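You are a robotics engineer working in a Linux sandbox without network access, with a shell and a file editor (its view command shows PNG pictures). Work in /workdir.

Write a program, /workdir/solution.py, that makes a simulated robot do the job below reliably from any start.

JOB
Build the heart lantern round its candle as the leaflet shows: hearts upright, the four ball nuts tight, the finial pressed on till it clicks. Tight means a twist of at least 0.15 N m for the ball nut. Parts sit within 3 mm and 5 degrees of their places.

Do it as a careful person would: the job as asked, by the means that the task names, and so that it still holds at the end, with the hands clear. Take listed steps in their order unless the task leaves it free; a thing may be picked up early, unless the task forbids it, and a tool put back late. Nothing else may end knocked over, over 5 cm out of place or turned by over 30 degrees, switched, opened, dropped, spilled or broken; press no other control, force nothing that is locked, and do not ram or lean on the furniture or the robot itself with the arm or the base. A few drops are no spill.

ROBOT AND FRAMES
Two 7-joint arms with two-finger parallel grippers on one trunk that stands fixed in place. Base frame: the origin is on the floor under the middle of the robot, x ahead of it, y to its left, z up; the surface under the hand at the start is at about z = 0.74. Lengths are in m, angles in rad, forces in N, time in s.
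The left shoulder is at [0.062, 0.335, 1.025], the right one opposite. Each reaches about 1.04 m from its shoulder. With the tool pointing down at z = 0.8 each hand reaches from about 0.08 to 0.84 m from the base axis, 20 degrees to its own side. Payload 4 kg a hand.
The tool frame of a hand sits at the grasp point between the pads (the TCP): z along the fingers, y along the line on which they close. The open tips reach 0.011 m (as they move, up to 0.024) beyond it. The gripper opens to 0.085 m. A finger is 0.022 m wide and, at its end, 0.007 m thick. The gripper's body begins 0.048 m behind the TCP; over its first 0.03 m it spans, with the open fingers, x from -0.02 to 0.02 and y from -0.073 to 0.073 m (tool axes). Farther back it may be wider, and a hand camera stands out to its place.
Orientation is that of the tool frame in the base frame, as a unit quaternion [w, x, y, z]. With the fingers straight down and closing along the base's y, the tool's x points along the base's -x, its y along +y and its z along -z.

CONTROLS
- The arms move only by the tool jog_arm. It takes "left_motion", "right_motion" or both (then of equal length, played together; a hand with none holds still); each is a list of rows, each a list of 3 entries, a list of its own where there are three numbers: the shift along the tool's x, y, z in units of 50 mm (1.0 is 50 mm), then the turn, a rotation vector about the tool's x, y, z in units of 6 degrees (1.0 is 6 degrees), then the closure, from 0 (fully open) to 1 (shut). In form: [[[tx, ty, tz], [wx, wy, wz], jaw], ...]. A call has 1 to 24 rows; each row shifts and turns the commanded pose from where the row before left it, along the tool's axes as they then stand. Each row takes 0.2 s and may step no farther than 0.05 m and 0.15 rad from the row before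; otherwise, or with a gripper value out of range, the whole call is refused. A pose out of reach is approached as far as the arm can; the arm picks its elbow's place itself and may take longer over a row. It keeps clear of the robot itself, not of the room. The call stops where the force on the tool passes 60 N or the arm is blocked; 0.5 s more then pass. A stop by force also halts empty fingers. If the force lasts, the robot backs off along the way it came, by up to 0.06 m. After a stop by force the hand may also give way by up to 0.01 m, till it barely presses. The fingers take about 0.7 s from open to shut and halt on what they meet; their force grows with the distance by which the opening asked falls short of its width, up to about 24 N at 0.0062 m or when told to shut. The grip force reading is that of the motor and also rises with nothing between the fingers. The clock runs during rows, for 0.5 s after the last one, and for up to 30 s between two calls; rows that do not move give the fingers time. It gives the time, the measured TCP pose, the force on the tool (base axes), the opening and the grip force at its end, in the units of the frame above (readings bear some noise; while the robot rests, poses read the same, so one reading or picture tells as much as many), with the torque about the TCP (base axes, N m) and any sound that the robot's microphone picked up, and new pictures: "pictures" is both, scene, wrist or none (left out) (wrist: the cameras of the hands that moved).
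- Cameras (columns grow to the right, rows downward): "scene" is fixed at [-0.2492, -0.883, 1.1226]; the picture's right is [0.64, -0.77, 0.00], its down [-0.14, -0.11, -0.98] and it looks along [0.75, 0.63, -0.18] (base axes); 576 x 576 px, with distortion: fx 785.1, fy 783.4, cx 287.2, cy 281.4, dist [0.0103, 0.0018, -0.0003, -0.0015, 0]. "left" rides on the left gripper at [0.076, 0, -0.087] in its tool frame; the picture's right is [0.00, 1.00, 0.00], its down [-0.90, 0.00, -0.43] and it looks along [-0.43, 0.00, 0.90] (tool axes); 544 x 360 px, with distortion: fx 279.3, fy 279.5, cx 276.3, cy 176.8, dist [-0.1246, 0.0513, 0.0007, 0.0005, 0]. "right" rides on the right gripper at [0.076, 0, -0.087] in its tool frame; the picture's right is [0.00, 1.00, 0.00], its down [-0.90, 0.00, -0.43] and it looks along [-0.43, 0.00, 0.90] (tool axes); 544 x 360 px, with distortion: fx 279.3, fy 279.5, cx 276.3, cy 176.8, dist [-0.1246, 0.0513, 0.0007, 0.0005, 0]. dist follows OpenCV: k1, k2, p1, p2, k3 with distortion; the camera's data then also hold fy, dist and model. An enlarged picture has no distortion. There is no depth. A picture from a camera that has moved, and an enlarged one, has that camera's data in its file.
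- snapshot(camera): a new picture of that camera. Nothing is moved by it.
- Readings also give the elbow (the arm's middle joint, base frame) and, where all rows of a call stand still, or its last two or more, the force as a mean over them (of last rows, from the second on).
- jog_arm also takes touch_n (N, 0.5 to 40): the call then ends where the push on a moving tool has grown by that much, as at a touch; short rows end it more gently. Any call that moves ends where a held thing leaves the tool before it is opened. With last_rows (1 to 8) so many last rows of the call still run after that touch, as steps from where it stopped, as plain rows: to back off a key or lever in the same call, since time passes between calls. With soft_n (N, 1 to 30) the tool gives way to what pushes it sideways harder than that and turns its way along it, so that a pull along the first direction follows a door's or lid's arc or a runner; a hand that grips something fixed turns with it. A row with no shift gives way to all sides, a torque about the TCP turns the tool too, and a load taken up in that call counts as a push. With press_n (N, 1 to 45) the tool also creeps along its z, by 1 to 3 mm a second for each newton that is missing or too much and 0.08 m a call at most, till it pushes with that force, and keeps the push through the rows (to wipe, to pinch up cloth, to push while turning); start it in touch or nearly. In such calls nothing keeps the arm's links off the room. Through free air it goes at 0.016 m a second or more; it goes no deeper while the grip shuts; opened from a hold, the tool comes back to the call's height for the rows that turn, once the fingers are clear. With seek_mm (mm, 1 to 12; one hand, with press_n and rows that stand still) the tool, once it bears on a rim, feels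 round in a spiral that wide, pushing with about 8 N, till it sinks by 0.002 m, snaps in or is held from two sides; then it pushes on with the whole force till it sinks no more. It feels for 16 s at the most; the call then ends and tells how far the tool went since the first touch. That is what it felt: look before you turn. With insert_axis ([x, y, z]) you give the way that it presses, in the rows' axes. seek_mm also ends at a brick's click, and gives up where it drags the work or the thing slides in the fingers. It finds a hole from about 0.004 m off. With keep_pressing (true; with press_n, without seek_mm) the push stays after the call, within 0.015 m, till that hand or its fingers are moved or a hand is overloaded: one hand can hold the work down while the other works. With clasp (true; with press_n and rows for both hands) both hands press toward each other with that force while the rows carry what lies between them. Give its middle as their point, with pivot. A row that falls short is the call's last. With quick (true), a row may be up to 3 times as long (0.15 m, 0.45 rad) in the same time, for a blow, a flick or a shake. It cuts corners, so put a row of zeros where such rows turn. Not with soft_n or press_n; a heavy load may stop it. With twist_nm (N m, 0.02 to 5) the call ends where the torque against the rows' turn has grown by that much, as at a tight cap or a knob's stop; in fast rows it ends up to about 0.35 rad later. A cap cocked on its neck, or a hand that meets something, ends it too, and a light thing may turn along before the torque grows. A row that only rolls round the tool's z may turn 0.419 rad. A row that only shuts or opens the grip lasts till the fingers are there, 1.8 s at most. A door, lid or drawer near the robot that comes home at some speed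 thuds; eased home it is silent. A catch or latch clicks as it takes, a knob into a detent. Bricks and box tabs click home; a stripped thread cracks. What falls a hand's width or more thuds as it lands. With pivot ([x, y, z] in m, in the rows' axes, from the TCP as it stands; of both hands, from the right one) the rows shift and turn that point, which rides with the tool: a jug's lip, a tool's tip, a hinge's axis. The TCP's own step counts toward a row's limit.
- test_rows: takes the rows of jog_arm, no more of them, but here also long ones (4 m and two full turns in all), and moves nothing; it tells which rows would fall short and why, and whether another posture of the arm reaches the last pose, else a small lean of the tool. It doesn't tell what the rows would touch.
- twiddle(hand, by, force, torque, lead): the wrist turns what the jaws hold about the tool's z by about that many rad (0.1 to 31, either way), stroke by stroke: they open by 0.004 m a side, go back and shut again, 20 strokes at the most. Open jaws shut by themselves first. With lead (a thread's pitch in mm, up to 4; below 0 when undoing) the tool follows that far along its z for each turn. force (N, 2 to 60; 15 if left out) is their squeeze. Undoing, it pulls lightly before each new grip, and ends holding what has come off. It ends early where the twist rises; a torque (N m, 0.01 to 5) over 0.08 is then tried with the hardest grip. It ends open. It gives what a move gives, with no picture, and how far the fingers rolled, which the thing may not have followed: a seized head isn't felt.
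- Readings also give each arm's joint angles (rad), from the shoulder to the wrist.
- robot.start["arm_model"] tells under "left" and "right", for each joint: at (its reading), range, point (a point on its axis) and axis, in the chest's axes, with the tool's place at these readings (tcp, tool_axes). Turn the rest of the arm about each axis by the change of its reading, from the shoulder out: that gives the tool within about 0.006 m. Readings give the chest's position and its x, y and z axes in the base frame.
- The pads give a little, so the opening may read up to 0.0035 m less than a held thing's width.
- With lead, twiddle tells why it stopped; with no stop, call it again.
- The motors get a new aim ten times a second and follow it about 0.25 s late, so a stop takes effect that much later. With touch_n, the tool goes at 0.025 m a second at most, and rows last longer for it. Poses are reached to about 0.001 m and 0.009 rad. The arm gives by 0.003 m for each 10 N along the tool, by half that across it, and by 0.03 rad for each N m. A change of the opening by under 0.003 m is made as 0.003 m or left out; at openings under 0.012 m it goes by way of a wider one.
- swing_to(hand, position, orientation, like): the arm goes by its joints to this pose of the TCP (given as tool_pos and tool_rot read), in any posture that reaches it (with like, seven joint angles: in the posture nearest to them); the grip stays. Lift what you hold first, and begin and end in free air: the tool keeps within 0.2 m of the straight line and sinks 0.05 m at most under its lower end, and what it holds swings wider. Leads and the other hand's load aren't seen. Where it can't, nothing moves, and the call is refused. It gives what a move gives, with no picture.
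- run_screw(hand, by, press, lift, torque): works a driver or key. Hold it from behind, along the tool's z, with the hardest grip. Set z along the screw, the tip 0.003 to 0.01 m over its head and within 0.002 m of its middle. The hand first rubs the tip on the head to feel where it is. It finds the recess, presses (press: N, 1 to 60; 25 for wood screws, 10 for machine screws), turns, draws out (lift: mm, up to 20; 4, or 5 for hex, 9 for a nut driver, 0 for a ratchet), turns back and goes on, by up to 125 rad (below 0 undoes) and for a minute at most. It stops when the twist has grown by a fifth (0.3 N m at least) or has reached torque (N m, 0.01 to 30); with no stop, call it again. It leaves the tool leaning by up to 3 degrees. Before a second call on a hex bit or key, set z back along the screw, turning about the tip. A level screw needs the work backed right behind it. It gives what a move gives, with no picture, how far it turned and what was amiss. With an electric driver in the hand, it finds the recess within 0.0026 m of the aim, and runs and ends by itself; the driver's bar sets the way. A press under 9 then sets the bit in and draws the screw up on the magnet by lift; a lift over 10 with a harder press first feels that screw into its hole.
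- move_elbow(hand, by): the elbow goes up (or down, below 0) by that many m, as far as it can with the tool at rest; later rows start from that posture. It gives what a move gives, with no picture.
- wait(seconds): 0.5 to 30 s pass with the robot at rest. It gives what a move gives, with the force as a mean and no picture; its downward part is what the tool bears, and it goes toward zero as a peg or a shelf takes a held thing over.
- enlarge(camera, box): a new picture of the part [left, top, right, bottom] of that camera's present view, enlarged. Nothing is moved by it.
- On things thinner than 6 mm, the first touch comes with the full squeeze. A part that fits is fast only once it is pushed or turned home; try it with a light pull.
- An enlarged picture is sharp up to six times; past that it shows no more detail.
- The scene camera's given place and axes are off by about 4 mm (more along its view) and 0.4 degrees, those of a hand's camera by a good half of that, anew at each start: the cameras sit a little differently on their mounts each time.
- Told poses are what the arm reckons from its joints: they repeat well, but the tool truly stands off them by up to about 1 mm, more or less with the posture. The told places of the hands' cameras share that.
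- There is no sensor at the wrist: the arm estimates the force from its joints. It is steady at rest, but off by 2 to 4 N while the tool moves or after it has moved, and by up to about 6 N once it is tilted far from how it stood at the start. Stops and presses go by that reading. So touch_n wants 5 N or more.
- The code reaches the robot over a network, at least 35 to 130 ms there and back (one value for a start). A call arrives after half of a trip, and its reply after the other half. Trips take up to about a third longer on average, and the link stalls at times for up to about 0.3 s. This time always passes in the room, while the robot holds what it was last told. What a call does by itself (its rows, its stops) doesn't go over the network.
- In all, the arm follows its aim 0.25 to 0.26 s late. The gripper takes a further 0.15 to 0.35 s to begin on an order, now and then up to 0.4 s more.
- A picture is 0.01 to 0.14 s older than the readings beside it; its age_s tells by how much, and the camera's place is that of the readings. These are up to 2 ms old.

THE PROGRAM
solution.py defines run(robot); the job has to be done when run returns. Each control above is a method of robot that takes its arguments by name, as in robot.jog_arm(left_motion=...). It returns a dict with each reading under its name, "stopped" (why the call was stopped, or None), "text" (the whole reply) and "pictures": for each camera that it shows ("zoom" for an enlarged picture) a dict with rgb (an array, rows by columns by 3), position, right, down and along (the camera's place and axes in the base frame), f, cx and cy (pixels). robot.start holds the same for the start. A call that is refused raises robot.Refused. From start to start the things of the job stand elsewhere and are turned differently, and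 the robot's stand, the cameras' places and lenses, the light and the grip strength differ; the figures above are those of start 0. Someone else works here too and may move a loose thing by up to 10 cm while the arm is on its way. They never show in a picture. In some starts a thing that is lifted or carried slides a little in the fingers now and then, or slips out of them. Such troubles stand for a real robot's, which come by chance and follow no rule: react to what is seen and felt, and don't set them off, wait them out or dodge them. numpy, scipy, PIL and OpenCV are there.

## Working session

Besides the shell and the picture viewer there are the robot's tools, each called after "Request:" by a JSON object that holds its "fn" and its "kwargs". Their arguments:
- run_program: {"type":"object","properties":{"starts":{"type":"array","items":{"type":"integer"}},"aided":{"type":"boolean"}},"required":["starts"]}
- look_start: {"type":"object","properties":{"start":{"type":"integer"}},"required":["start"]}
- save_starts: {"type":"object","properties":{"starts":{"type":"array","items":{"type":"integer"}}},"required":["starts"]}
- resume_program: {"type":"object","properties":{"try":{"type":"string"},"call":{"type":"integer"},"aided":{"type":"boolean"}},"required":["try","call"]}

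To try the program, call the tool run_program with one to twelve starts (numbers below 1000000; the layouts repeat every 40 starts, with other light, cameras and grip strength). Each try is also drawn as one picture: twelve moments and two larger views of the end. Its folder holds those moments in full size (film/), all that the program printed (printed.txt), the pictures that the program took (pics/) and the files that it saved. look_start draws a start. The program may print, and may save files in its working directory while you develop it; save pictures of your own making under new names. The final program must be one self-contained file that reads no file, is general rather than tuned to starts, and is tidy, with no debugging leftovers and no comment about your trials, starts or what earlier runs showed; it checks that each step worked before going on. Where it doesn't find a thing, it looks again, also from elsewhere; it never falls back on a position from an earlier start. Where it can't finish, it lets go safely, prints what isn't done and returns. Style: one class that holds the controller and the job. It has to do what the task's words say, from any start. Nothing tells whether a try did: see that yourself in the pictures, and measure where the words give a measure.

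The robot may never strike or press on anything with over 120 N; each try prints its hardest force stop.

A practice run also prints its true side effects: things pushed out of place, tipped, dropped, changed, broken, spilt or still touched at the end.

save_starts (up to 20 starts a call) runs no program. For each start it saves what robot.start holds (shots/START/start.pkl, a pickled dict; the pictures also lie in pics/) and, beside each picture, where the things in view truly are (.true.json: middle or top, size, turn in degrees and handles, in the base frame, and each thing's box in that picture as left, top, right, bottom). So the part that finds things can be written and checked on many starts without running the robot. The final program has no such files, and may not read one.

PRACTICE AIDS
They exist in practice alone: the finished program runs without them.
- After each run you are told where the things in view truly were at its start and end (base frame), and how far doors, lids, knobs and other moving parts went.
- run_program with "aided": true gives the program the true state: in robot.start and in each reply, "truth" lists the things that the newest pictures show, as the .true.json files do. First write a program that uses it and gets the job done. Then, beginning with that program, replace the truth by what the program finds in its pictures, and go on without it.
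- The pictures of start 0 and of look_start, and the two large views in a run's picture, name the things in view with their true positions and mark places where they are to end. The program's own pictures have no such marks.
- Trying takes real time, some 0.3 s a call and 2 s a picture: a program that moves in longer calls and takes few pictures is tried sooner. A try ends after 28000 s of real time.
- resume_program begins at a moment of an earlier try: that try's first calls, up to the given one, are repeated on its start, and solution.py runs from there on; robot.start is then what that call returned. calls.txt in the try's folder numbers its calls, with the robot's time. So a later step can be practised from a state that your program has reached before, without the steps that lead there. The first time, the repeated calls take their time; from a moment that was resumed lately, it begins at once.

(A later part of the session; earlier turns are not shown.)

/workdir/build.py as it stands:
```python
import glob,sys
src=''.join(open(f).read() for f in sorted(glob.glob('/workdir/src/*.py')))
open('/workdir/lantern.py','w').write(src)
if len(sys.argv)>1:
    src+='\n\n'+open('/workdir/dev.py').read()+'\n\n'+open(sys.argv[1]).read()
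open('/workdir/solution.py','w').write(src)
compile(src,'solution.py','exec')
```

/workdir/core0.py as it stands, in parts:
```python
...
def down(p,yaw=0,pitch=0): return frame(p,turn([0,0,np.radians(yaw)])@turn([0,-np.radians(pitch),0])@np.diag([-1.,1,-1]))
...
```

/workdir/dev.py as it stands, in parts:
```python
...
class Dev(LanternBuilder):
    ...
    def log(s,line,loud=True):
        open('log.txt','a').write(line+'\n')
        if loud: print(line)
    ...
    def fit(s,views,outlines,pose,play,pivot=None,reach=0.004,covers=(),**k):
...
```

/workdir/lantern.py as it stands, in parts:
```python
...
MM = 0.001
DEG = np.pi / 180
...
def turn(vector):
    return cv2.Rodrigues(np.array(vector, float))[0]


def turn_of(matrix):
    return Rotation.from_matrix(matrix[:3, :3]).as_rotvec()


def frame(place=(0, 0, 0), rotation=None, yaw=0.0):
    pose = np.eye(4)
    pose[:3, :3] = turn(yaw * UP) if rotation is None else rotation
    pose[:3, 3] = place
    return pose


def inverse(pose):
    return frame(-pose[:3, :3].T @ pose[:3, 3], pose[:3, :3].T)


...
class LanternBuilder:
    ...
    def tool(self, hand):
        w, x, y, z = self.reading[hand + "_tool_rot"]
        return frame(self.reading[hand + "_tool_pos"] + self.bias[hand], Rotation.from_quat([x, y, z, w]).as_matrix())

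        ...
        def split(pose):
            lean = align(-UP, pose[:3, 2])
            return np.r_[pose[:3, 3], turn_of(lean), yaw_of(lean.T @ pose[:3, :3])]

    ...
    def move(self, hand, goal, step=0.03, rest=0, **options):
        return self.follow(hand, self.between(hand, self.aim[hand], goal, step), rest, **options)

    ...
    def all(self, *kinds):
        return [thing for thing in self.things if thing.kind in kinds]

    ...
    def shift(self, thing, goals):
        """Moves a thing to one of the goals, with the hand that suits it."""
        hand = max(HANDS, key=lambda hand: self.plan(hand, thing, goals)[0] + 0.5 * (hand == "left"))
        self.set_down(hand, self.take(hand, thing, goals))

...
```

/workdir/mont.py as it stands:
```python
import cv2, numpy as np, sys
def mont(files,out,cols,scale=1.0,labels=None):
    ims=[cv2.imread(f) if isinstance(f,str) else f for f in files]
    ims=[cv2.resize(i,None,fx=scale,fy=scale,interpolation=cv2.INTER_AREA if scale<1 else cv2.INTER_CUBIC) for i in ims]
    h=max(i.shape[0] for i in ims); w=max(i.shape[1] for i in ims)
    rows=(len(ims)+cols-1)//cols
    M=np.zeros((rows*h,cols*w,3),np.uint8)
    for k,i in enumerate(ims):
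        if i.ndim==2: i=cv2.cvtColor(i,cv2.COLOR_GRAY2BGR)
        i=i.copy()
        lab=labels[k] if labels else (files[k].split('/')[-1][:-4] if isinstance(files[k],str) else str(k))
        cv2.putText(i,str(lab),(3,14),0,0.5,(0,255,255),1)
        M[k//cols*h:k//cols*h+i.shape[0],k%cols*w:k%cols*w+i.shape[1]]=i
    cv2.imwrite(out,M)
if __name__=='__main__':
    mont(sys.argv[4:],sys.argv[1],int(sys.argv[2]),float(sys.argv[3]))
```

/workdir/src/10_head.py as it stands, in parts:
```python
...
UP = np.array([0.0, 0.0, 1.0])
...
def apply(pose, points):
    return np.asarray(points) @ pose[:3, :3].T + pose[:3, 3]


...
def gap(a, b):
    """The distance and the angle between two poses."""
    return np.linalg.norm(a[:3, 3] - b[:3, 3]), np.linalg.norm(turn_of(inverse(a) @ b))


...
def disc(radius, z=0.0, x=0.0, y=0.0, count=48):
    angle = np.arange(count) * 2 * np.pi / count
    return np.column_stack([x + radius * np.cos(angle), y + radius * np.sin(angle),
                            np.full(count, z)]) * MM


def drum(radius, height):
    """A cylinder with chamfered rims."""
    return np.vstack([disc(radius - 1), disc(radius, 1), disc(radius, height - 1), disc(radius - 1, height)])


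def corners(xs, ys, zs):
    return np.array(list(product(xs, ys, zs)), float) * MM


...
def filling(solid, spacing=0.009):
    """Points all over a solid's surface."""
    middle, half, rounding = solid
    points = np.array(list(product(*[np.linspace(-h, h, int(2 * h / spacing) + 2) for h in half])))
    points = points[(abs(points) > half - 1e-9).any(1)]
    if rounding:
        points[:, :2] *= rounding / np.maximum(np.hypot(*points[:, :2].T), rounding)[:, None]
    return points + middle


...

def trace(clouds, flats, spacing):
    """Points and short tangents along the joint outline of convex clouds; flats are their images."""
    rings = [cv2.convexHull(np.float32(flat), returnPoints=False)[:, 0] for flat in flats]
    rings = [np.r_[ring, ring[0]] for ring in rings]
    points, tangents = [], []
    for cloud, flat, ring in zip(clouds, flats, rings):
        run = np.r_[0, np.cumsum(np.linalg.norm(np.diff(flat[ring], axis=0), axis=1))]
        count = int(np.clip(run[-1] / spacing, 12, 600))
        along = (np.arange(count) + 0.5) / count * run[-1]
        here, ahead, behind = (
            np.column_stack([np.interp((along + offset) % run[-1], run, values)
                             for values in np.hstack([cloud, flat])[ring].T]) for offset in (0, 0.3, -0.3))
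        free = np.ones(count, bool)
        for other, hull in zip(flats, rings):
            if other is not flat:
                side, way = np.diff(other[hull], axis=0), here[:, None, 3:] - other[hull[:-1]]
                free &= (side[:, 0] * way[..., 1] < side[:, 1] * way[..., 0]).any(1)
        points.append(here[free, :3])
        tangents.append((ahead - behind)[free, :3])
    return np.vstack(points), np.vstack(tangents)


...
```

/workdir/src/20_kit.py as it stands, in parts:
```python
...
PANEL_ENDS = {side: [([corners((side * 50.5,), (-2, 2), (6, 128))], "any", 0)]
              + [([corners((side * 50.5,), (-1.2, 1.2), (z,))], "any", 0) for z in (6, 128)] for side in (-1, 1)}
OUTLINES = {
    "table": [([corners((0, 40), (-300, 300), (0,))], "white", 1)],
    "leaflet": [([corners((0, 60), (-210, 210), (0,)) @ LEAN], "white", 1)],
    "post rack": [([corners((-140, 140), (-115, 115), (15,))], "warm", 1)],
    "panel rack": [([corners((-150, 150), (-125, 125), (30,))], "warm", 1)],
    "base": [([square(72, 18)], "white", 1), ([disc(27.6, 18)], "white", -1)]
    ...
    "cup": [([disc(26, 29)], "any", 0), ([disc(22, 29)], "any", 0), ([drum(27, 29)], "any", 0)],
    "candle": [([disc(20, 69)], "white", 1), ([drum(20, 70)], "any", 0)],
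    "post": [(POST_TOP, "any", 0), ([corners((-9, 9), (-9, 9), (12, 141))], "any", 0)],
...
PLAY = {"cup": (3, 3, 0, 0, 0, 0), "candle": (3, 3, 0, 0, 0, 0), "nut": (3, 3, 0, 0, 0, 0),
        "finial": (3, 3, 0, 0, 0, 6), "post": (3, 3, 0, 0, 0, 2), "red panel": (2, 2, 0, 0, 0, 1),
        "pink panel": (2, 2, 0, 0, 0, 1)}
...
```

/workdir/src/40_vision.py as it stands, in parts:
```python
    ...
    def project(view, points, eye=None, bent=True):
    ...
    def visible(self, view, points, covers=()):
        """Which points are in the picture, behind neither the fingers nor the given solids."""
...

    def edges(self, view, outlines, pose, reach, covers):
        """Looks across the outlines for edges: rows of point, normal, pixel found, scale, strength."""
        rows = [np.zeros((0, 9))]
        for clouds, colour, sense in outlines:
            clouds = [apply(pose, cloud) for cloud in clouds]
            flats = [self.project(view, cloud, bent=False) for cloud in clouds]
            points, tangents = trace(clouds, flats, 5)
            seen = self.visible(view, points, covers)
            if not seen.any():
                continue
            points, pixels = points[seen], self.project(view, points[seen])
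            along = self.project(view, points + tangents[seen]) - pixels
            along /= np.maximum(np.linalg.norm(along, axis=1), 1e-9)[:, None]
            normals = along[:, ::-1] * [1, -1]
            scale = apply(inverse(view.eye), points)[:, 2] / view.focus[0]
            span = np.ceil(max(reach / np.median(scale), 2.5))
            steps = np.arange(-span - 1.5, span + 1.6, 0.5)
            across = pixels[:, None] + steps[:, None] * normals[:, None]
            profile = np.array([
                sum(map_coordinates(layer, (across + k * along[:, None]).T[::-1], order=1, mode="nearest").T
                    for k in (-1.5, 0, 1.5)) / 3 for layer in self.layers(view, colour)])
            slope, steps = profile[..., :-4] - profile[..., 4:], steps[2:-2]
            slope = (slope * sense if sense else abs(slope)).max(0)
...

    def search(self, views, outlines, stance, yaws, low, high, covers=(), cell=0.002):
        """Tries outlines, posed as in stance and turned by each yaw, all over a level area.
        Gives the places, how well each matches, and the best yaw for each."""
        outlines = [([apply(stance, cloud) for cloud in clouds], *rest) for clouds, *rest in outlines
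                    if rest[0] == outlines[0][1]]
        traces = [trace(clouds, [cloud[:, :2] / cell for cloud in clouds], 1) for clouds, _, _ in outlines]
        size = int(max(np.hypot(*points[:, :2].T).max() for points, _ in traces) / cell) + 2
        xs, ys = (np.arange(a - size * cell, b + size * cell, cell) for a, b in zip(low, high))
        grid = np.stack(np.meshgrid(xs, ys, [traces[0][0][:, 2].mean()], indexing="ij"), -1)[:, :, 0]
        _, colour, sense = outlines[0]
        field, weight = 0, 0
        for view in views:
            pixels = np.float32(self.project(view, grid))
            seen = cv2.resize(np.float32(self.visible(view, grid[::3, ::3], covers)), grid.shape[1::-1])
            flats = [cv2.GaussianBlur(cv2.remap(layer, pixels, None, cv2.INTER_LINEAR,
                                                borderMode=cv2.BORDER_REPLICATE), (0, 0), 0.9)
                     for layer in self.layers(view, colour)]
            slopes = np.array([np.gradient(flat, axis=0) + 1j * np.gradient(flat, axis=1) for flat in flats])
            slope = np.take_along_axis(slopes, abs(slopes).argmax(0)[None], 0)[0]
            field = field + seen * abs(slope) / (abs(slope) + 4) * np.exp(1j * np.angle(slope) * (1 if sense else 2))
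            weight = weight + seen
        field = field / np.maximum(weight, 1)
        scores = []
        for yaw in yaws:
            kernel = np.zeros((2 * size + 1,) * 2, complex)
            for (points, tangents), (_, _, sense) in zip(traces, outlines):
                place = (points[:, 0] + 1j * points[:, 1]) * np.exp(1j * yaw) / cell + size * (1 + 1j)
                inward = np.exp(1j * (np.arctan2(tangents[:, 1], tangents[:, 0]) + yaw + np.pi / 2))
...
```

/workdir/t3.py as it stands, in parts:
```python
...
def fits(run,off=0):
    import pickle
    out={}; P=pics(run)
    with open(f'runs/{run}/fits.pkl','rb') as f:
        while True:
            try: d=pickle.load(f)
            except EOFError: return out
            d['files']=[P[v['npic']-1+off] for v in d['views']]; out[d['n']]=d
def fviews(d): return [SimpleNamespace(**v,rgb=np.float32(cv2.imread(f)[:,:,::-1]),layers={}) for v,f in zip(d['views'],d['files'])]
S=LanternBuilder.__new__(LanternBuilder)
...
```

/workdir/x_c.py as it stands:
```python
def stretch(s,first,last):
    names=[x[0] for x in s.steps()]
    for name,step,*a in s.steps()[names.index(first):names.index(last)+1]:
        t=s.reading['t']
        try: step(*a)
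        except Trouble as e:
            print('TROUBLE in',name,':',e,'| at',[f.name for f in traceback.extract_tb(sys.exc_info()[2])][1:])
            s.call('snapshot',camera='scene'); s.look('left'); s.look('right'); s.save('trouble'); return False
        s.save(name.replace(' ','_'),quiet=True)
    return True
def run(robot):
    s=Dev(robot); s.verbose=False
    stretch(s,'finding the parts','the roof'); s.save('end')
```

```bash
cd /workdir
python3 mont.py v/a.png 3 0.75 runs/025_start0/fit013* runs/025_start5/fit011* runs/025_start10/fit036* runs/025_start10/fit035* runs/025_start9/fit014* runs/025_start8/fit009*; tail -32 runs/025_start8/log.txt | cut -c1-170
```

```text
  #81 t136 l  (598.6,91.2,1110.3) y-0.2 t0.2 F [0.2, 0.6, -2.0] Mz 0.03 w40.0 q-0.1,-0.4   
  #82 t138 l  (528.4,41.4,1109.5) y0.0 t25.7 F [-0.2, 2.0, -0.8] Mz -0.23 w40.0 q-0.1,-0.8   
  #84 t139 l  (528.5,41.5,1109.7) y0.0 t25.5 F [-0.1, 1.9, -1.0] Mz -0.22 w40.0 q-0.1,-0.8   
  #85 t140 l  (528.5,141.5,1110.1) y0.0 t25.7 F [0.3, -0.3, -1.9] Mz 0.06 w40.0 q-0.1,-0.6   
  -> (598.6,91.2,749.0) y0.0 t0.0 now (541.6,104.2,749.0) y0.0 t0.0
  #87 t143 l  (541.2,104.3,1109.8) y0.0 t0.1 F [0.4, -0.1, -1.0] Mz -0.04 w40.0 q-0.1,-0.5   
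  #88 t146 l  (540.7,103.5,827.5) y0.0 t0.1 F [0.3, 0.0, -1.9] Mz 0.02 w40.0 q-0.1,-0.5   
  fit9 spot #89 (541.3,104.0,749.0) y0.0 t0.0 d [ 1. -0.  0.] q1.00
  #90 t147 l  (542.1,103.9,793.3) y-0.0 t0.2 F [1.1, 2.2, -1.3] Mz 0.24 w40.0 q-0.1,-0.5   
  #91 t149 l  (541.6,104.2,771.3) y0.0 t0.2 F [0.9, 3.3, 1.3] Mz 0.15 w40.0 q-0.1,-0.5 {'touch_n': 8.0} STOP 6: touch 
  #92 t150 l  (541.7,104.0,771.3) y-0.0 t0.2 F [0.8, 3.2, 0.8] Mz 0.16 w40.0 q-0.1,-0.5   
  #93 t151 l  (541.5,103.6,821.5) y-0.0 t0.2 F [0.2, 1.1, -0.9] Mz -0.03 w40.0 q-0.1,-0.5   
  #94 t153 l  (541.9,103.3,827.5) y-0.0 t0.2 F [1.5, -0.3, -3.2] Mz -0.04 w40.0 q-0.1,-0.5   
  fit10 spot #95 (541.3,104.0,749.0) y0.0 t0.0 d [0.7 0.2 0. ] q1.00
  #96 t154 l  (541.7,104.2,792.6) y-0.0 t0.2 F [-0.7, -0.3, 0.1] Mz 0.15 w40.0 q-0.1,-0.5   
  #97 t156 l  (541.5,104.1,771.3) y0.0 t0.2 F [1.1, 0.1, 1.5] Mz 0.14 w40.0 q-0.1,-0.5 {'touch_n': 8.0} STOP 6: touch 
  #98 t157 l  (541.6,104.0,771.4) y-0.0 t0.2 F [1.2, 0.0, 1.0] Mz 0.14 w40.0 q-0.1,-0.5   
  #99 t158 l  (541.2,103.8,820.9) y-0.0 t0.2 F [0.6, 0.8, -0.3] Mz -0.05 w40.0 q-0.1,-0.5   
  #100 t160 l  (541.4,103.8,827.2) y-0.0 t0.2 F [-0.7, -0.1, -1.0] Mz -0.06 w40.0 q-0.1,-0.5   
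  fit11 spot #101 (541.4,104.2,749.0) y0.0 t0.0 d [ 0.9 -0.1  0. ] q1.00
  #102 t161 l  (542.1,103.8,792.7) y-0.0 t0.2 F [2.1, 0.7, 1.6] Mz 0.1 w40.0 q-0.1,-0.5   
  #103 t164 l  (541.6,103.9,771.1) y0.0 t0.2 F [-0.5, 1.5, 1.0] Mz 0.16 w40.0 q-0.1,-0.5 {'touch_n': 8.0} STOP 6: touch 
  #104 t164 l  (541.7,103.8,771.1) y-0.0 t0.2 F [-0.5, 1.8, 0.5] Mz 0.16 w40.0 q-0.1,-0.5   
  #105 t166 l  (541.3,104.2,821.0) y-0.0 t0.2 F [1.2, -0.3, -1.3] Mz -0.08 w40.0 q-0.1,-0.5   
  #106 t167 l  (541.8,104.0,827.4) y-0.0 t0.2 F [1.6, 0.2, -1.6] Mz -0.07 w40.0 q-0.1,-0.5   
  fit12 spot #107 (541.4,104.2,749.0) y0.0 t0.0 d [0.7 0.2 0. ] q1.00
  #108 t168 l  (541.6,103.8,792.2) y-0.0 t0.2 F [0.0, 0.7, 0.6] Mz 0.17 w40.0 q-0.1,-0.5   
  #109 t170 l  (540.7,104.3,771.1) y-0.0 t0.4 F [-0.9, 1.9, 7.2] Mz 0.23 w40.3 q-0.1,-0.5 {'touch_n': 8.0}  
  #110 t171 l  (540.7,104.2,771.0) y-0.0 t0.5 F [-0.9, 1.9, 7.0] Mz 0.26 w40.3 q-0.1,-0.5   
  #111 t172 l  (541.3,103.9,816.9) y-0.0 t0.2 F [1.6, -0.1, -1.6] Mz -0.04 w40.0 q-0.1,-0.5   
== CKPT trouble call 114 t 172.4 real 329
== CKPT end call 114 t 172.4 real 329
```

View /workdir/v/a.png

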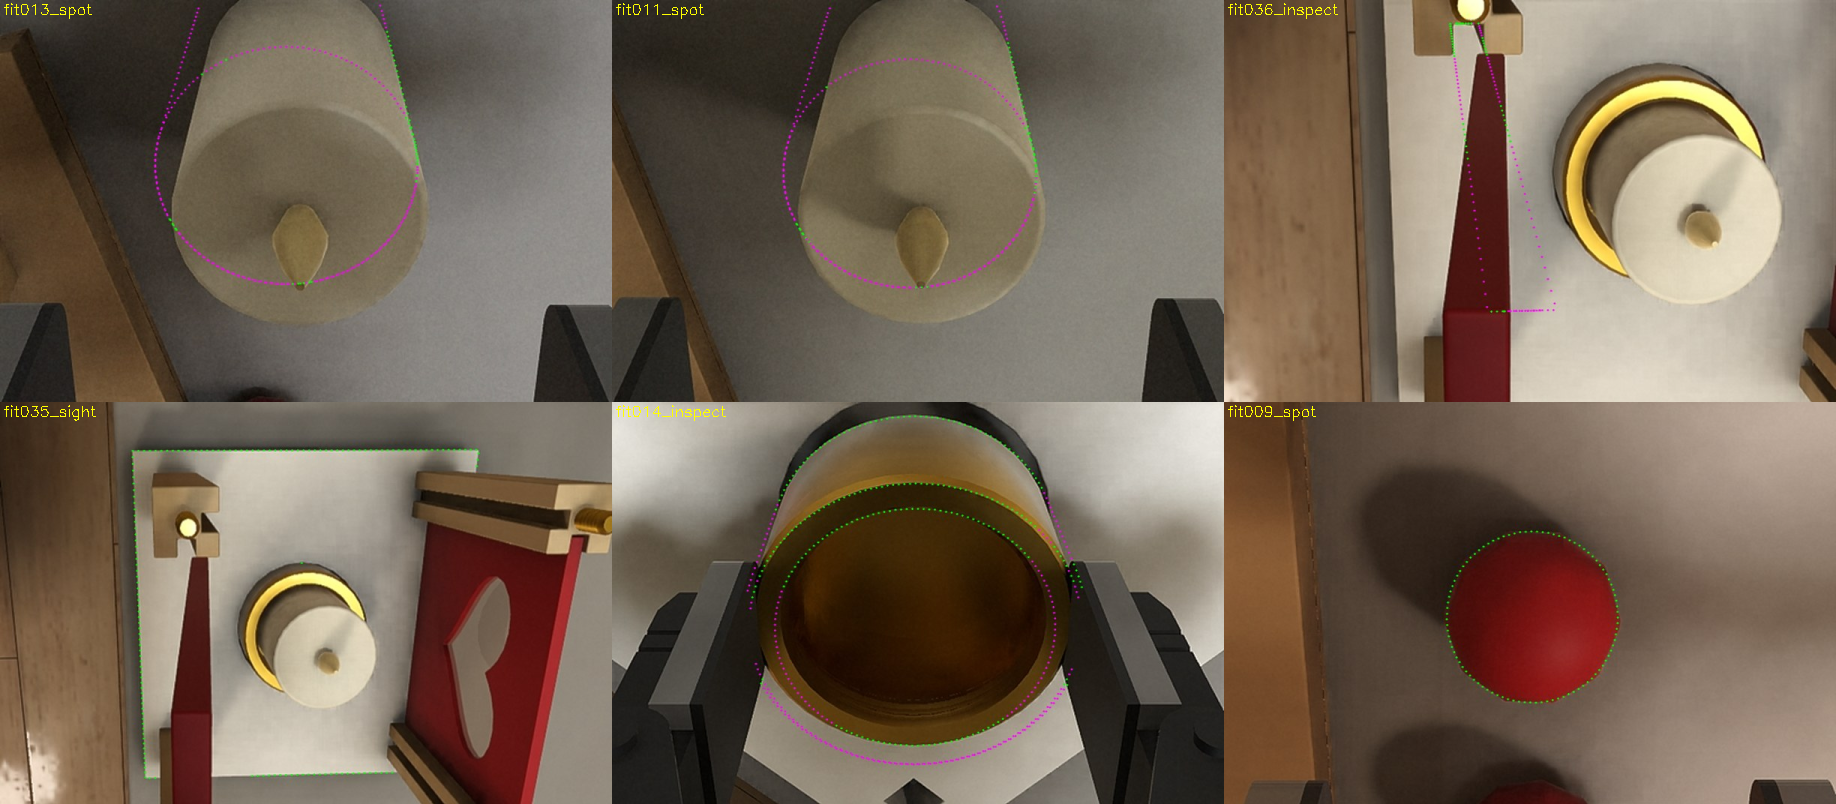

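```bash
cd /workdir && python3 mont.py v/a.png 3 1 $(ls runs/025_start6/pics/*.png | tail -3) $(ls runs/025_start9/pics/*.png | tail -3); tail -9 runs/025_start6/log.txt | cut -c1-170;  tail -8 runs/025_start9/log.txt | cut -c1-170; grep -n -B8 -A8 'fit14 ' runs/025_start9/log.txt | cut -c1-150; tail -13 runs/025_start10/log.txt | cut -c1-150
```

```text
  fit18 spot #129 (644.5,380.0,743.0) y90.3 t0.0 d [-0.1  0.1  0. ] q0.91
  #130 t209 l  (644.0,380.0,927.2) y-89.8 t0.1 F [1.3, -1.6, 0.7] Mz 0.18 w34.0 q-0.1,1.6   
  #131 t212 l  (643.7,379.8,882.0) y-89.8 t0.2 F [-0.9, 0.2, -0.6] Mz 0.15 w34.0 q-0.1,1.6 {'touch_n': 8.0}  
  #132 t213 l  (643.8,379.8,882.4) y-89.8 t0.1 F [-0.8, 0.3, -0.5] Mz 0.15 w18.0 q-0.1,1.6   
  #133 t214 l  (643.8,379.5,899.2) y-89.8 t0.1 F [-0.8, -2.3, 0.2] Mz -0.1 w18.0 q-0.1,1.6   
  #134 t216 l  (643.7,379.7,1009.1) y-89.8 t0.1 F [1.0, -0.1, 0.1] Mz 0.15 w18.0 q-0.1,1.6   
  #135 t219 l  (558.8,105.4,1009.1) y-11.6 t0.2 F [-0.8, -0.6, 1.2] Mz 0.05 w0.0 q0.1,-0.2  STOP 12: the held thing left the tool {'heard': 'thud'}
== CKPT trouble call 138 t 218.8 real 463
== CKPT end call 138 t 218.8 real 463
  fit29 spot #198 (645.2,286.9,743.0) y90.2 t0.0 d [-0.1  0.1  0. ] q0.94
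  #199 t310 l  (645.3,287.7,927.4) y90.5 t0.3 F [-0.5, -0.4, -0.2] Mz -0.02 w34.1 q0.3,-1.5   
  #200 t313 l  (645.0,287.4,882.8) y90.4 t0.3 F [-0.4, 0.1, 0.2] Mz -0.04 w34.1 q0.3,-1.5 {'touch_n': 8.0}  
  #201 t314 l  (644.8,287.4,882.5) y90.3 t0.4 F [-0.2, -0.7, 0.4] Mz -0.2 w18.0 q0.3,-1.5   
  #202 t315 l  (644.8,287.2,899.0) y90.3 t0.3 F [-0.6, -0.7, -2.0] Mz -0.07 w18.0 q0.3,-1.5   
  #203 t317 l  (645.2,287.3,1009.8) y90.5 t0.4 F [0.7, -0.9, -0.3] Mz 0.1 w0.0 q0.4,-1.5  STOP 5: the held thing left the tool 
== CKPT trouble call 206 t 317.0 real 649
== CKPT end call 206 t 317.0 real 649
108-  #115 t190 l  (550.5,200.1,817.5) y-45.0 t0.3 F [0.5, -1.0, 0.5] Mz -0.06 w71.5 q-0.2,0.4   
109-  #116 t192 l  (550.5,200.5,792.4) y-44.9 t0.3 F [0.0, -0.2, -1.1] Mz -0.05 w71.5 q-0.2,0.3 {'touch_n': 8.0}  
110-  #117 t194 l  (550.8,200.2,792.6) y-44.9 t0.3 F [0.0, -0.3, -0.9] Mz -0.05 w51.9 q-0.2,0.3   
111-  #118 t195 l  (550.2,200.3,804.2) y-44.9 t0.3 F [-0.6, -0.5, -1.3] Mz -0.15 w51.9 q-0.2,0.4   
112-  #119 t197 l  (550.3,200.0,908.2) y-44.9 t0.3 F [-0.6, -0.8, -1.8] Mz -0.09 w51.9 q-0.3,0.4   
113-  #120 t199 l  (490.2,-9.4,908.3) y-45.2 t0.7 F [0.3, -1.0, -0.9] Mz -0.13 w51.9 q-0.3,-0.0   
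114-  #121 t201 l  (490.0,-9.4,808.2) y-45.2 t0.5 F [-0.3, -0.5, -0.6] Mz -0.25 w51.9 q-0.2,-0.0   
115-  fit13 sight #122 (490.7,-10.7,740.0) y-0.2 t0.0 d [ 0.7 -0.7  0. ] q1.00
116:  fit14 inspect #123 (490.9,-10.7,770.2) y-0.2 t1.8 d [ 1.6 -0.8 -0.4] q0.49
117-  #124 t202 l  (488.9,-9.1,808.2) y-45.2 t2.2 F [0.2, -0.7, -0.5] Mz -0.19 w51.9 q-0.2,-0.0   
118-  fit15 inspect #125 (490.3,-10.2,763.6) y-0.2 t1.9 d [-0.9  1.  -6.4] q0.98
119-  #126 t204 l  (491.2,-10.6,814.0) y-45.2 t0.7 F [-0.6, -0.6, -1.3] Mz -0.1 w51.9 q-0.2,-0.0   
120-  fit16 inspect #127 (491.1,-10.6,769.8) y-0.2 t0.3 d [-0.1  0.  -0.1] q0.97
121-  #128 t205 l  (490.8,-10.1,806.4) y-45.2 t0.7 F [-1.5, -1.4, -0.1] Mz -0.09 w51.9 q-0.2,-0.0   
122-  #129 t207 l  (491.5,-11.0,789.9) y-45.2 t0.6 F [-0.2, -0.8, -0.1] Mz 0.12 w51.9 q-0.2,-0.0 {'touch_n': 10} STOP 5: touch 
123-  #130 t209 l  (490.7,-10.3,790.0) y-45.2 t0.6 F [-0.7, -1.4, -0.3] Mz -0.06 w72.4 q-0.2,-0.0   
124-  #131 t210 l  (490.5,-10.2,840.3) y-45.2 t0.6 F [-0.4, -0.9, -1.1] Mz -0.19 w72.4 q-0.2,-0.0   
  #233 t369 r  (780.3,-321.7,917.8) y89.5 t5.4 F [-0.2, 1.4, -1.6] Mz 0.21 w21.9 q-0.1,1.5   
  fit34 spot #234 (783.3,-322.6,743.0) y-90.3 t0.0 d [ 0.8 -0.3  0. ] q0.89
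  #235 t370 r  (782.7,-322.5,899.1) y89.4 t4.8 F [-1.1, 0.3, -1.2] Mz 0.2 w21.9 q-0.1,1.5   
  #236 t372 r  (782.8,-322.4,858.2) y89.4 t4.4 F [-1.1, 1.2, -0.7] Mz 0.02 w21.9 q-0.1,1.5 {'touch_n': 8.0}  
  #237 t374 r  (780.5,-322.6,858.0) y89.6 t3.3 F [-2.7, 0.4, -0.6] Mz 0.2 w4.1 q-0.1,1.5   
  #238 t375 r  (783.0,-322.8,888.2) y89.5 t4.2 F [-0.3, 0.3, -2.1] Mz 0.21 w4.1 q-0.1,1.5   
  #239 t377 r  (782.2,-321.8,1049.1) y89.6 t14.8 F [1.8, 1.3, -1.3] Mz 0.06 w4.1 q-0.1,1.5   
  #240 t380 r  (466.5,1.1,1048.9) y90.2 t3.3 F [-1.2, 1.2, -1.4] Mz 0.12 w4.1 q-0.1,0.8   
  #241 t382 r  (466.7,0.9,1028.0) y90.2 t3.3 F [-2.0, 1.5, -0.2] Mz 0.3 w4.1 q-0.1,0.8   
  fit35 sight #242 (525.6,1.1,740.0) y0.4 t0.0 d [ 0.1 -0.1  0. ] q1.00
  fit36 inspect #243 (469.9,4.6,912.8) y-89.3 t1.7 d [ 0.2  3.6 -0.6] q0.36
== CKPT trouble call 246 t 381.6 real 821
== CKPT end call 246 t 381.6 real 821
```

View /workdir/v/a.png

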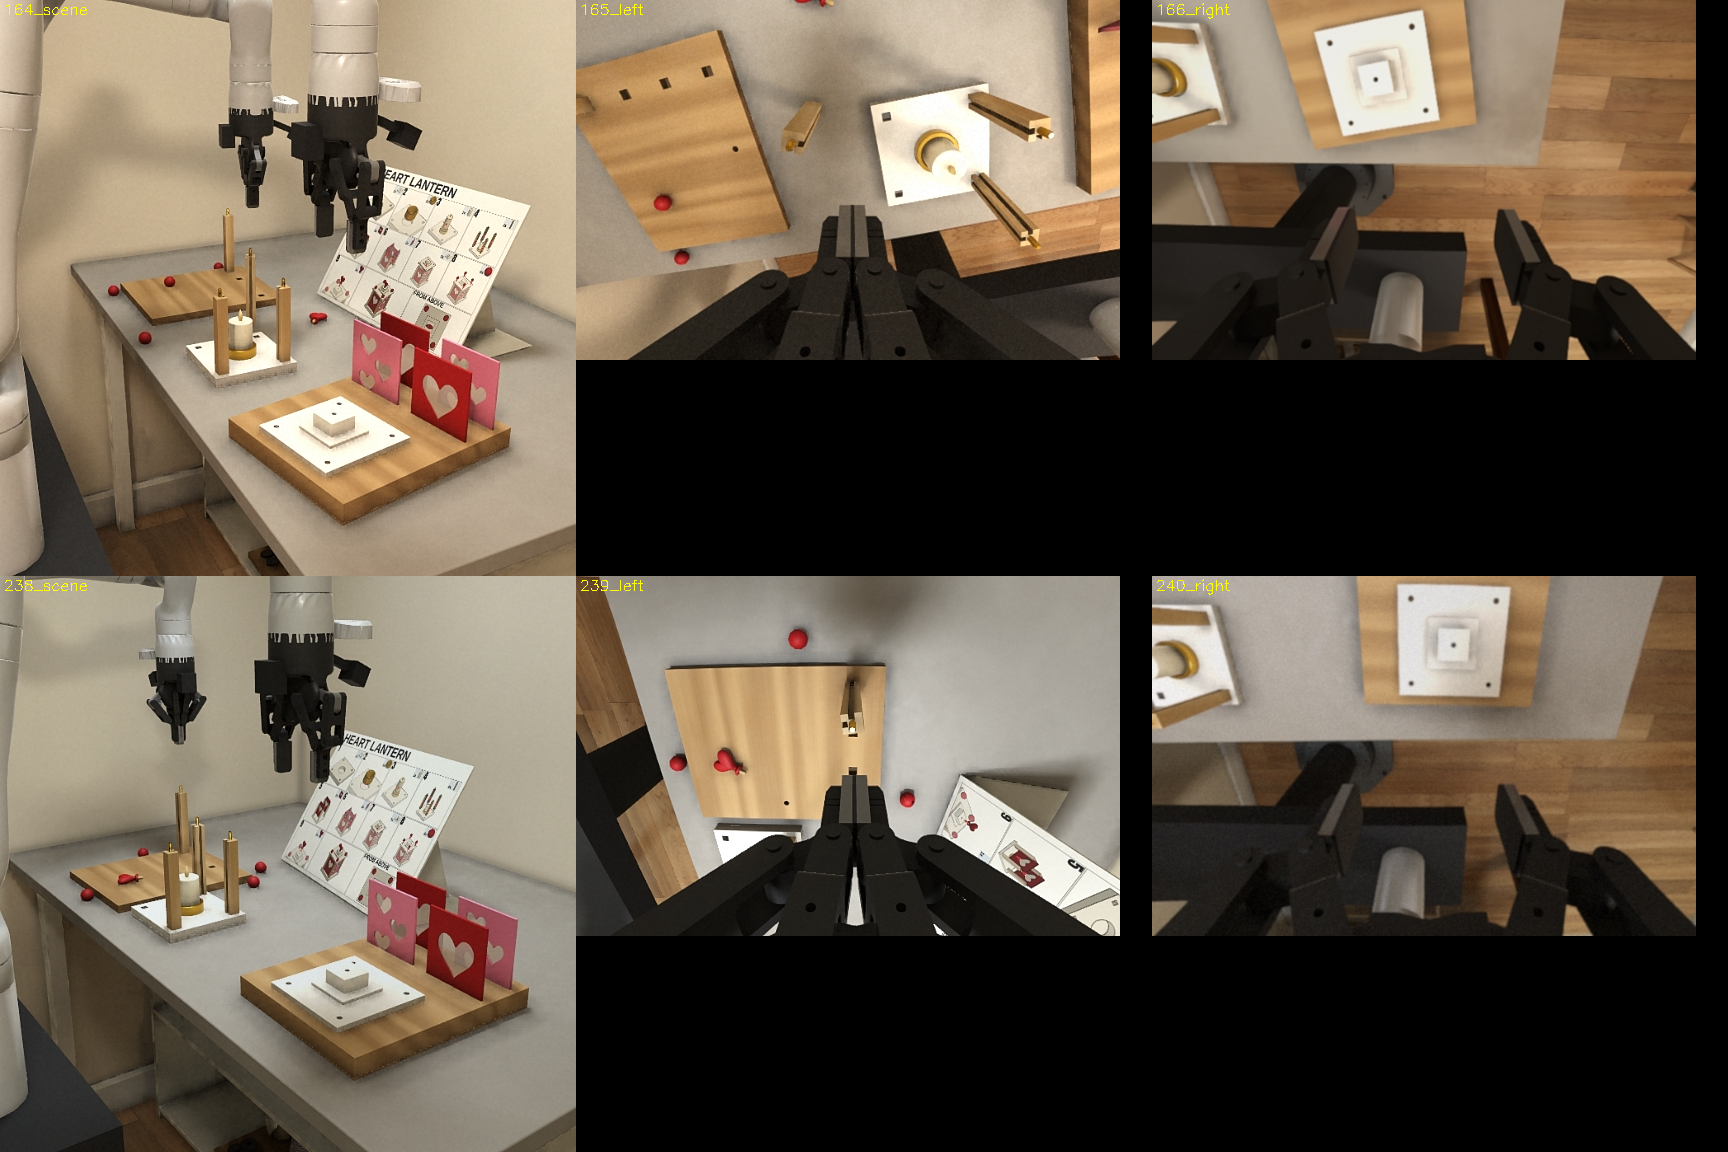

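```bash
cd /workdir && python3 - <<'E'
from t4 import *
F=fits('025_start10'); d=F[36]; v=fviews(d)[0]; T=d['pose']; 
print(d['files'], T[:3,3], 'truth z of foot .913')
for dz in np.arange(0,14,1.5):
  row=[]
  for th in (-4,-2,0,2,4):
    P=v.tool@frame([0,0,dz*MM],turn([0,th*DEG,0]))@inverse(v.tool)@T
    p,q=S.fit([v],d['outlines'],P,(1,.5,1,.3,.5,.3),v.tool,0.002); g=inverse(v.tool)@p@inverse(inverse(v.tool)@T)
    row.append('%.2f(%4.1f %4.1f %4.1f)'%(q,g[0,3]*1e3,g[2,3]*1e3,turn_of(g)[1]/DEG))
  print(dz,*row)
E
grep -h inspect runs/025_start{2,3,4,7,10}/log.txt | cut -c1-90 | awk '{print $NF}' | tr '\n' ' '
```

```text
['runs/025_start10/pics/281_zoom.png'] [0.46976796 0.00105106 0.91341288] truth z of foot .913
0.0 0.17(-0.4 -0.1 -3.6) 0.19(-0.9 -0.0 -2.2) 0.14(-0.4  0.1 -0.3) 0.34(-0.3  0.1  2.0) 0.33( 0.7  0.4  3.8)
1.5 0.18(-0.1  1.6 -3.9) 0.18(-0.8  1.4 -1.9) 0.16(-0.8  1.4 -0.1) 0.33(-0.6  1.5  2.1) 0.34( 0.3  1.7  3.9)
3.0 0.18(-0.1  3.1 -4.0) 0.17(-0.2  3.1 -1.9) 0.16(-1.1  2.8 -0.0) 0.35(-0.3  3.2  1.8) 0.33(-0.1  3.1  4.0)
4.5 0.17(-0.2  4.5 -4.1) 0.19(-0.1  4.5 -2.0) 0.14(-0.5  4.6 -0.6) 0.38(-0.7  4.5  1.9) 0.34(-0.6  4.5  3.9)
6.0 0.22( 0.8  6.3 -4.8) 0.27( 0.5  6.1 -2.4) 0.13(-0.9  5.9 -0.4) 0.36(-0.9  5.8  2.1) 0.35(-0.1  6.1  3.9)
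7.5 0.26( 1.0  7.8 -4.4) 0.26( 0.3  7.6 -2.5) 0.21(-1.3  7.3 -0.2) 0.36(-0.7  7.6  1.8) 0.36(-0.5  7.5  4.0)
9.0 0.22( 0.6  9.2 -4.3) 0.25( 0.2  9.0 -2.5) 0.38( 1.2  9.2  0.6) 0.36(-0.6  9.1  1.7) 0.37(-0.9  8.9  4.0)
10.5 0.27( 0.7 10.6 -3.9) 0.35( 1.3 10.9 -1.9) 0.38( 1.2 10.7  0.6) 0.36(-0.7 10.6  1.7) 0.36(-1.2 10.1  4.2)
12.0 0.24( 0.2 12.0 -4.3) 0.40( 1.1 12.2 -1.8) 0.40( 1.0 12.2  0.6) 0.36(-0.8 12.0  1.8) 0.32(-0.7 11.9  4.0)
13.5 0.24( 0.6 13.6 -4.1) 0.27( 0.5 13.8 -2.4) 0.40( 1.1 13.7  0.4) 0.35(-0.7 13.4  1.8) 0.33(-0.6 13.4  4.0)
q0.69 q0.96 q0.69 q0.96 q0.93 q0.91 q0.83 q0.90 q0.94 q0.91 q0.90 q1.00 q1.00 q1.00 q0.93 q0.92 q0.96 q0.77 q0.76 q0.88 q0.85 q0.82 q0.82 q0.85 q0.99 q0.88 q1.00 q0.99 q0.99 q0.90 q0.90 q0.96 q0.56 q0.55 q0.96 q0.85 q0.89 q0.94 q0.83 q0.83 q0.99 q0.99 q1.00 q0.75 q0.97 q0.69 q0.87 q0.87 q0.84 q0.85 q0.91 q0.98 q0.86 q0.96 q0.99 q0.96 q0.75 q0.85 q0.98 q0.81 q0.89 q0.88 q0.92 q0.86 q0.89 q0.85 q0.36 
```

```bash
cd /workdir
python3 - <<'E'
p='/workdir/src/40_vision.py'; s=open(p).read()
old=s[s.index('    def edges(self'):s.index('            scale = apply(inverse(view.eye), points)')]
new='''    def contour(self, view, clouds, pose, covers, spacing):
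        """The points of an outline that are in view, their pixels, and the outline's direction in the picture."""
        clouds = [apply(pose, cloud) for cloud in clouds]
        points, tangents = trace(clouds, [self.project(view, cloud, bent=False) for cloud in clouds], spacing)
        seen = slice(None) if covers is None else self.visible(view, points, covers)
        pixels = self.project(view, points[seen])
        along = self.project(view, (points + tangents)[seen]) - pixels
        return points[seen], pixels, along / np.maximum(np.linalg.norm(along, axis=1), 1e-9)[:, None]

    def edges(self, view, outlines, pose, reach, covers):
        """Looks across the outlines for edges: rows of point, normal, pixel found, scale, strength."""
        rows = [np.zeros((0, 9))]
        for clouds, colour, sense in outlines:
            points, pixels, along = self.contour(view, clouds, pose, covers, 5)
            if not len(points):
                continue
            normals = along[:, ::-1] * [1, -1]
'''
s=s.replace(old,new)
i=s.index('    def search(self')
s=s[:i]+'''    def edge_maps(self, view, colour, sense, shrink):
        """For each of 16 directions, where the shrunk picture has an edge that runs that way."""
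        slope = steepest([cv2.resize(layer, None, fx=shrink, fy=shrink, interpolation=cv2.INTER_AREA).T
                          for layer in self.layers(view, colour)]).T
        ridge = np.maximum(abs(slope) - 0.8 * cv2.GaussianBlur(abs(slope), (0, 0), 2.5), 0)
        facing = np.sin(np.angle(slope) - np.arange(16)[:, None, None] * np.pi / 8)
        maps = ridge ** 2 / (ridge ** 2 + 2.5) * np.maximum(facing * sense if sense else abs(facing), 0) ** 8
        return np.array([np.pad(cv2.dilate(layer, np.ones((3, 3))) + 0.2 * layer, 1) / 1.2 for layer in np.float32(maps)])

    def match(self, views, outlines, poses, shifts, cell, covers=None):
        """How much of the outlines lies within a cell of an edge, in enlarged pictures: for each pose and shift."""
        shifts = np.broadcast_to(np.float32(shifts), (len(poses), *np.shape(shifts)[-2:]))
        scores, weights = np.zeros(shifts.shape[:2]), np.full((len(poses), 1), 1e-9)
        for view in views:
            pixel = np.linalg.norm(view.eye[:3, 3] - poses[0][:3, 3]) / view.focus[0]
            shrink = min(1.5 * pixel / cell, 1)
            lens = np.array([[view.focus[0], 0, view.middle[0] + 0.5], [0, view.focus[1], view.middle[1] + 0.5],
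                             [0, 0, 1]]) * [[shrink], [shrink], [1]] @ view.eye[:3, :3].T
            maps = {kind: self.edge_maps(view, *kind, shrink) for kind in {outline[1:] for outline in outlines}}
            for (k, pose), (clouds, *kind) in product(enumerate(poses), outlines):
                points, _, along = self.contour(view, clouds, pose, covers, max(2.5 * cell / pixel, 6))
                way = np.rint(np.arctan2(along[:, 1], along[:, 0]) * 8 / np.pi).astype(int) % 16
                x, y, z = np.float32(lens @ (points - view.eye[:3, 3]).T)[:, None] + np.float32(
                    lens @ shifts[k].T)[..., None]
                layers = maps[tuple(kind)]
                found = layers[way, np.int32(np.clip(y / z + 1, 0, layers.shape[1] - 1)),
                               np.int32(np.clip(x / z + 1, 0, layers.shape[2] - 1))]
                scores[k] += found.sum(1) / np.sqrt(len(points) + 1)
                weights[k] += len(points) / np.sqrt(len(points) + 1)
        return scores / weights

'''+s[i:]
s=s.replace('''            flats = [cv2.GaussianBlur(cv2.remap(layer, pixels, None, cv2.INTER_LINEAR,
                                                borderMode=cv2.BORDER_REPLICATE), (0, 0), 0.9)
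                     for layer in self.layers(view, colour)]
            slopes = np.array([np.gradient(flat, axis=0) + 1j * np.gradient(flat, axis=1) for flat in flats])
            slope = np.take_along_axis(slopes, abs(slopes).argmax(0)[None], 0)[0]
''','''            slope = steepest([cv2.GaussianBlur(cv2.remap(layer, pixels, None, cv2.INTER_LINEAR,
                                                         borderMode=cv2.BORDER_REPLICATE), (0, 0), 0.9)
                              for layer in self.layers(view, colour)])
''')
open(p,'w').write(s)
p='/workdir/src/10_head.py'; s=open(p).read()
s=s.replace('''def trace(clouds''','''def lattice(*axes):
    """All points with their coordinates from these ranges."""
    return np.stack(np.meshgrid(*axes, indexing="ij"), -1).reshape(-1, len(axes))


def steepest(layers):
    """The gradient, as a complex number, of whichever layer changes the most at each place."""
    slopes = np.array([np.gradient(layer, axis=0) + 1j * np.gradient(layer, axis=1) for layer in layers])
    return np.take_along_axis(slopes, abs(slopes).argmax(0)[None], 0)[0]


def trace(clouds''')
s=s.replace("return np.array(list(product(xs, ys, zs)), float) * MM","return lattice(xs, ys, zs) * MM")
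s=s.replace("points = np.array(list(product(*[np.linspace(-h, h, int(2 * h / spacing) + 2) for h in half])))","points = lattice(*[np.linspace(-h, h, int(2 * h / spacing) + 2) for h in half])")
open(p,'w').write(s)
p='/workdir/src/20_kit.py'; s=open(p).read()
s=s.replace('''"candle": [([disc(20, 69)], "white", 1), ([drum(20, 70)], "any", 0)],''','''"candle": [([disc(20, 69)], "white", 1), ([drum(20, 70)], "any", 0)],''')
open(p,'w').write(s)
E
python3 build.py x_c.py
cat > t9.py <<'E'
from t4 import *
import time,sys
def kind_of(o):
    for k,v in {**OUTLINES,'end+':PANEL_ENDS[1],'end-':PANEL_ENDS[-1]}.items():
        if len(v)==len(o) and all(len(a[0])==len(b[0]) and a[0][0].shape==b[0][0].shape and np.allclose(a[0][0],b[0][0]) for a,b in zip(v,o)): return k
def cases(who,runs=[f'025_start{k}' for k in (0,2,3,4,5,6,7,8,9,10)]):
    for run in runs:
        F=fits(run)
        for f in sorted(glob.glob(f'runs/{run}/fit*_{who}.jpg')):
            n=int(f.split('/')[-1][3:6]); d=F[n]; yield run,n,kind_of(d['outlines']),d
if __name__=='__main__':
  rng=np.random.default_rng(0); seen={}
  for run,n,kind,d in cases('spot'):
    if kind is None: continue
    v=fviews(d)[0]; T=d['out'][0]; o=OUTLINES[kind]
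    if kind=='candle': o=[(o[0][0],'any',0),o[1]]
    play=PLAY.get(kind,(3,3,0,0,0,3)); cell=np.clip(np.ptp(np.vstack(o[0][0]),axis=0).max()/44,.5*MM,1.2*MM)
    off=rng.uniform(-1,1,2)*.004; P=frame([*off,0])@T
    yaws=np.arange(-3,4)*play[5]*DEG if play[5] else [0]
    poses=[frame(P[:3,3],turn(y*UP)@P[:3,:3]) for y in yaws]; g=np.arange(-.012,.0121,cell); sh=lattice(g,g,[0])
    t0=time.time(); sc=S.match([v],o,poses,sh,cell,d['covers']); k,j=np.unravel_index(sc.argmax(),sc.shape); t=time.time()-t0
    Q=frame(sh[j])@poses[k]; far=np.linalg.norm(sh-sh[j],axis=1)>.003
    p,q=S.fit([v],o,Q,play,reach=2.5*cell,covers=d['covers'])
    e=gap(p,T); 
    seen.setdefault(kind,[]).append('%s/%d:%.2f/%.2f q%.2f e%.1f'%(run[9:],n,sc.max(),sc[:,far].max(),q,e[0]*1e3))
  for k,v in seen.items(): print(k,len(v),' | '.join(sorted(v,key=lambda x:x.split(':')[1])[:9]), '\n   BIG:',[x for x in v if float(x.split(' e')[1])>.5][:8])
E
time python3 t9.py
```

```text
finial 6 9/7:0.89/0.39 q0.86 e0.0 | 0/5:0.90/0.41 q0.86 e0.0 | 7/5:0.91/0.38 q0.88 e0.0 | 10/5:0.91/0.42 q0.87 e0.0 | 8/5:0.92/0.43 q0.86 e0.0 | 5/5:0.96/0.51 q0.97 e0.0 
   BIG: []
nut 15 8/8:0.03/0.03 q0.00 e0.4 | 10/8:0.03/0.03 q0.00 e10.6 | 3/7:0.06/0.06 q0.00 e3.7 | 8/12:0.89/0.20 q1.00 e0.0 | 8/11:0.90/0.20 q1.00 e0.0 | 8/10:0.90/0.22 q1.00 e0.0 | 10/7:0.90/0.27 q1.00 e0.0 | 8/7:0.91/0.20 q1.00 e0.0 | 8/9:0.91/0.20 q1.00 e0.0 
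   BIG: ['3/7:0.06/0.06 q0.00 e3.7', '10/8:0.03/0.03 q0.00 e10.6']
base 11 9/10:0.10/0.09 q0.06 e14.8 | 9/11:0.96/0.43 q0.96 e0.0 | 10/11:0.96/0.43 q1.00 e0.0 | 3/10:0.96/0.44 q1.00 e0.0 | 5/7:0.96/0.44 q1.00 e0.0 | 4/9:0.97/0.41 q1.00 e0.0 | 0/9:0.97/0.42 q0.98 e0.0 | 9/9:0.97/0.43 q0.99 e0.0 | 7/7:0.97/0.45 q1.00 e0.0 
   BIG: ['9/10:0.10/0.09 q0.06 e14.8']
cup 9 5/8:0.86/0.57 q0.90 e0.0 | 0/10:0.86/0.57 q0.96 e0.0 | 3/11:0.87/0.57 q0.95 e0.0 | 2/8:0.88/0.56 q0.92 e0.0 | 4/10:0.89/0.54 q0.93 e0.0 | 9/12:0.90/0.57 q0.92 e0.0 | 7/8:0.91/0.56 q0.94 e0.0 | 10/12:0.91/0.58 q0.94 e0.0 | 6/6:0.92/0.55 q0.95 e0.0 
   BIG: []
candle 21 5/11:0.80/0.37 q0.89 e7.3 | 7/11:0.81/0.34 q0.89 e0.0 | 5/12:0.82/0.34 q0.91 e8.8 | 5/13:0.82/0.35 q0.92 e8.5 | 5/14:0.82/0.38 q0.90 e8.8 | 0/17:0.82/0.40 q0.89 e8.0 | 0/16:0.83/0.39 q0.90 e7.8 | 0/13:0.83/0.44 q0.89 e8.2 | 0/18:0.83/0.48 q0.90 e8.0 
   BIG: ['0/13:0.83/0.44 q0.89 e8.2', '0/14:0.84/0.43 q0.90 e7.8', '0/15:0.84/0.46 q0.89 e8.0', '0/16:0.83/0.39 q0.90 e7.8', '0/17:0.82/0.40 q0.89 e8.0', '0/18:0.83/0.48 q0.90 e8.0', '5/11:0.80/0.37 q0.89 e7.3', '5/12:0.82/0.34 q0.91 e8.8']
post 27 4/20:0.67/0.39 q0.85 e0.0 | 7/17:0.67/0.49 q0.92 e0.0 | 4/23:0.69/0.46 q0.87 e0.0 | 9/26:0.69/0.49 q0.85 e0.0 | 3/24:0.71/0.44 q0.90 e0.0 | 3/21:0.72/0.47 q0.91 e0.0 | 10/21:0.73/0.42 q0.95 e0.0 | 7/20:0.74/0.43 q0.87 e0.0 | 6/15:0.74/0.47 q0.90 e0.0 
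   BIG: []
red panel 18 10/34:0.81/0.77 q0.88 e0.0 | 4/38:0.88/0.83 q0.93 e0.0 | 3/34:0.90/0.88 q0.96 e0.0 | 7/33:0.91/0.89 q1.00 e0.0 | 3/31:0.92/0.88 q0.96 e0.0 | 4/32:0.92/0.92 q0.98 e0.0 | 7/27:0.93/0.89 q0.99 e0.0 | 4/35:0.93/0.91 q1.00 e0.0 | 2/38:0.94/0.87 q0.86 e0.0 
   BIG: ['3/40:0.94/0.94 q0.96 e5.0']
roof 4 2/41:0.96/0.44 q1.00 e0.0 | 3/43:0.96/0.47 q1.00 e0.0 | 4/41:0.97/0.45 q1.00 e0.0 | 7/39:0.97/0.48 q1.00 e0.0 
   BIG: []
real	0m17.501s
user	0m17.203s
sys	0m0.393s
```

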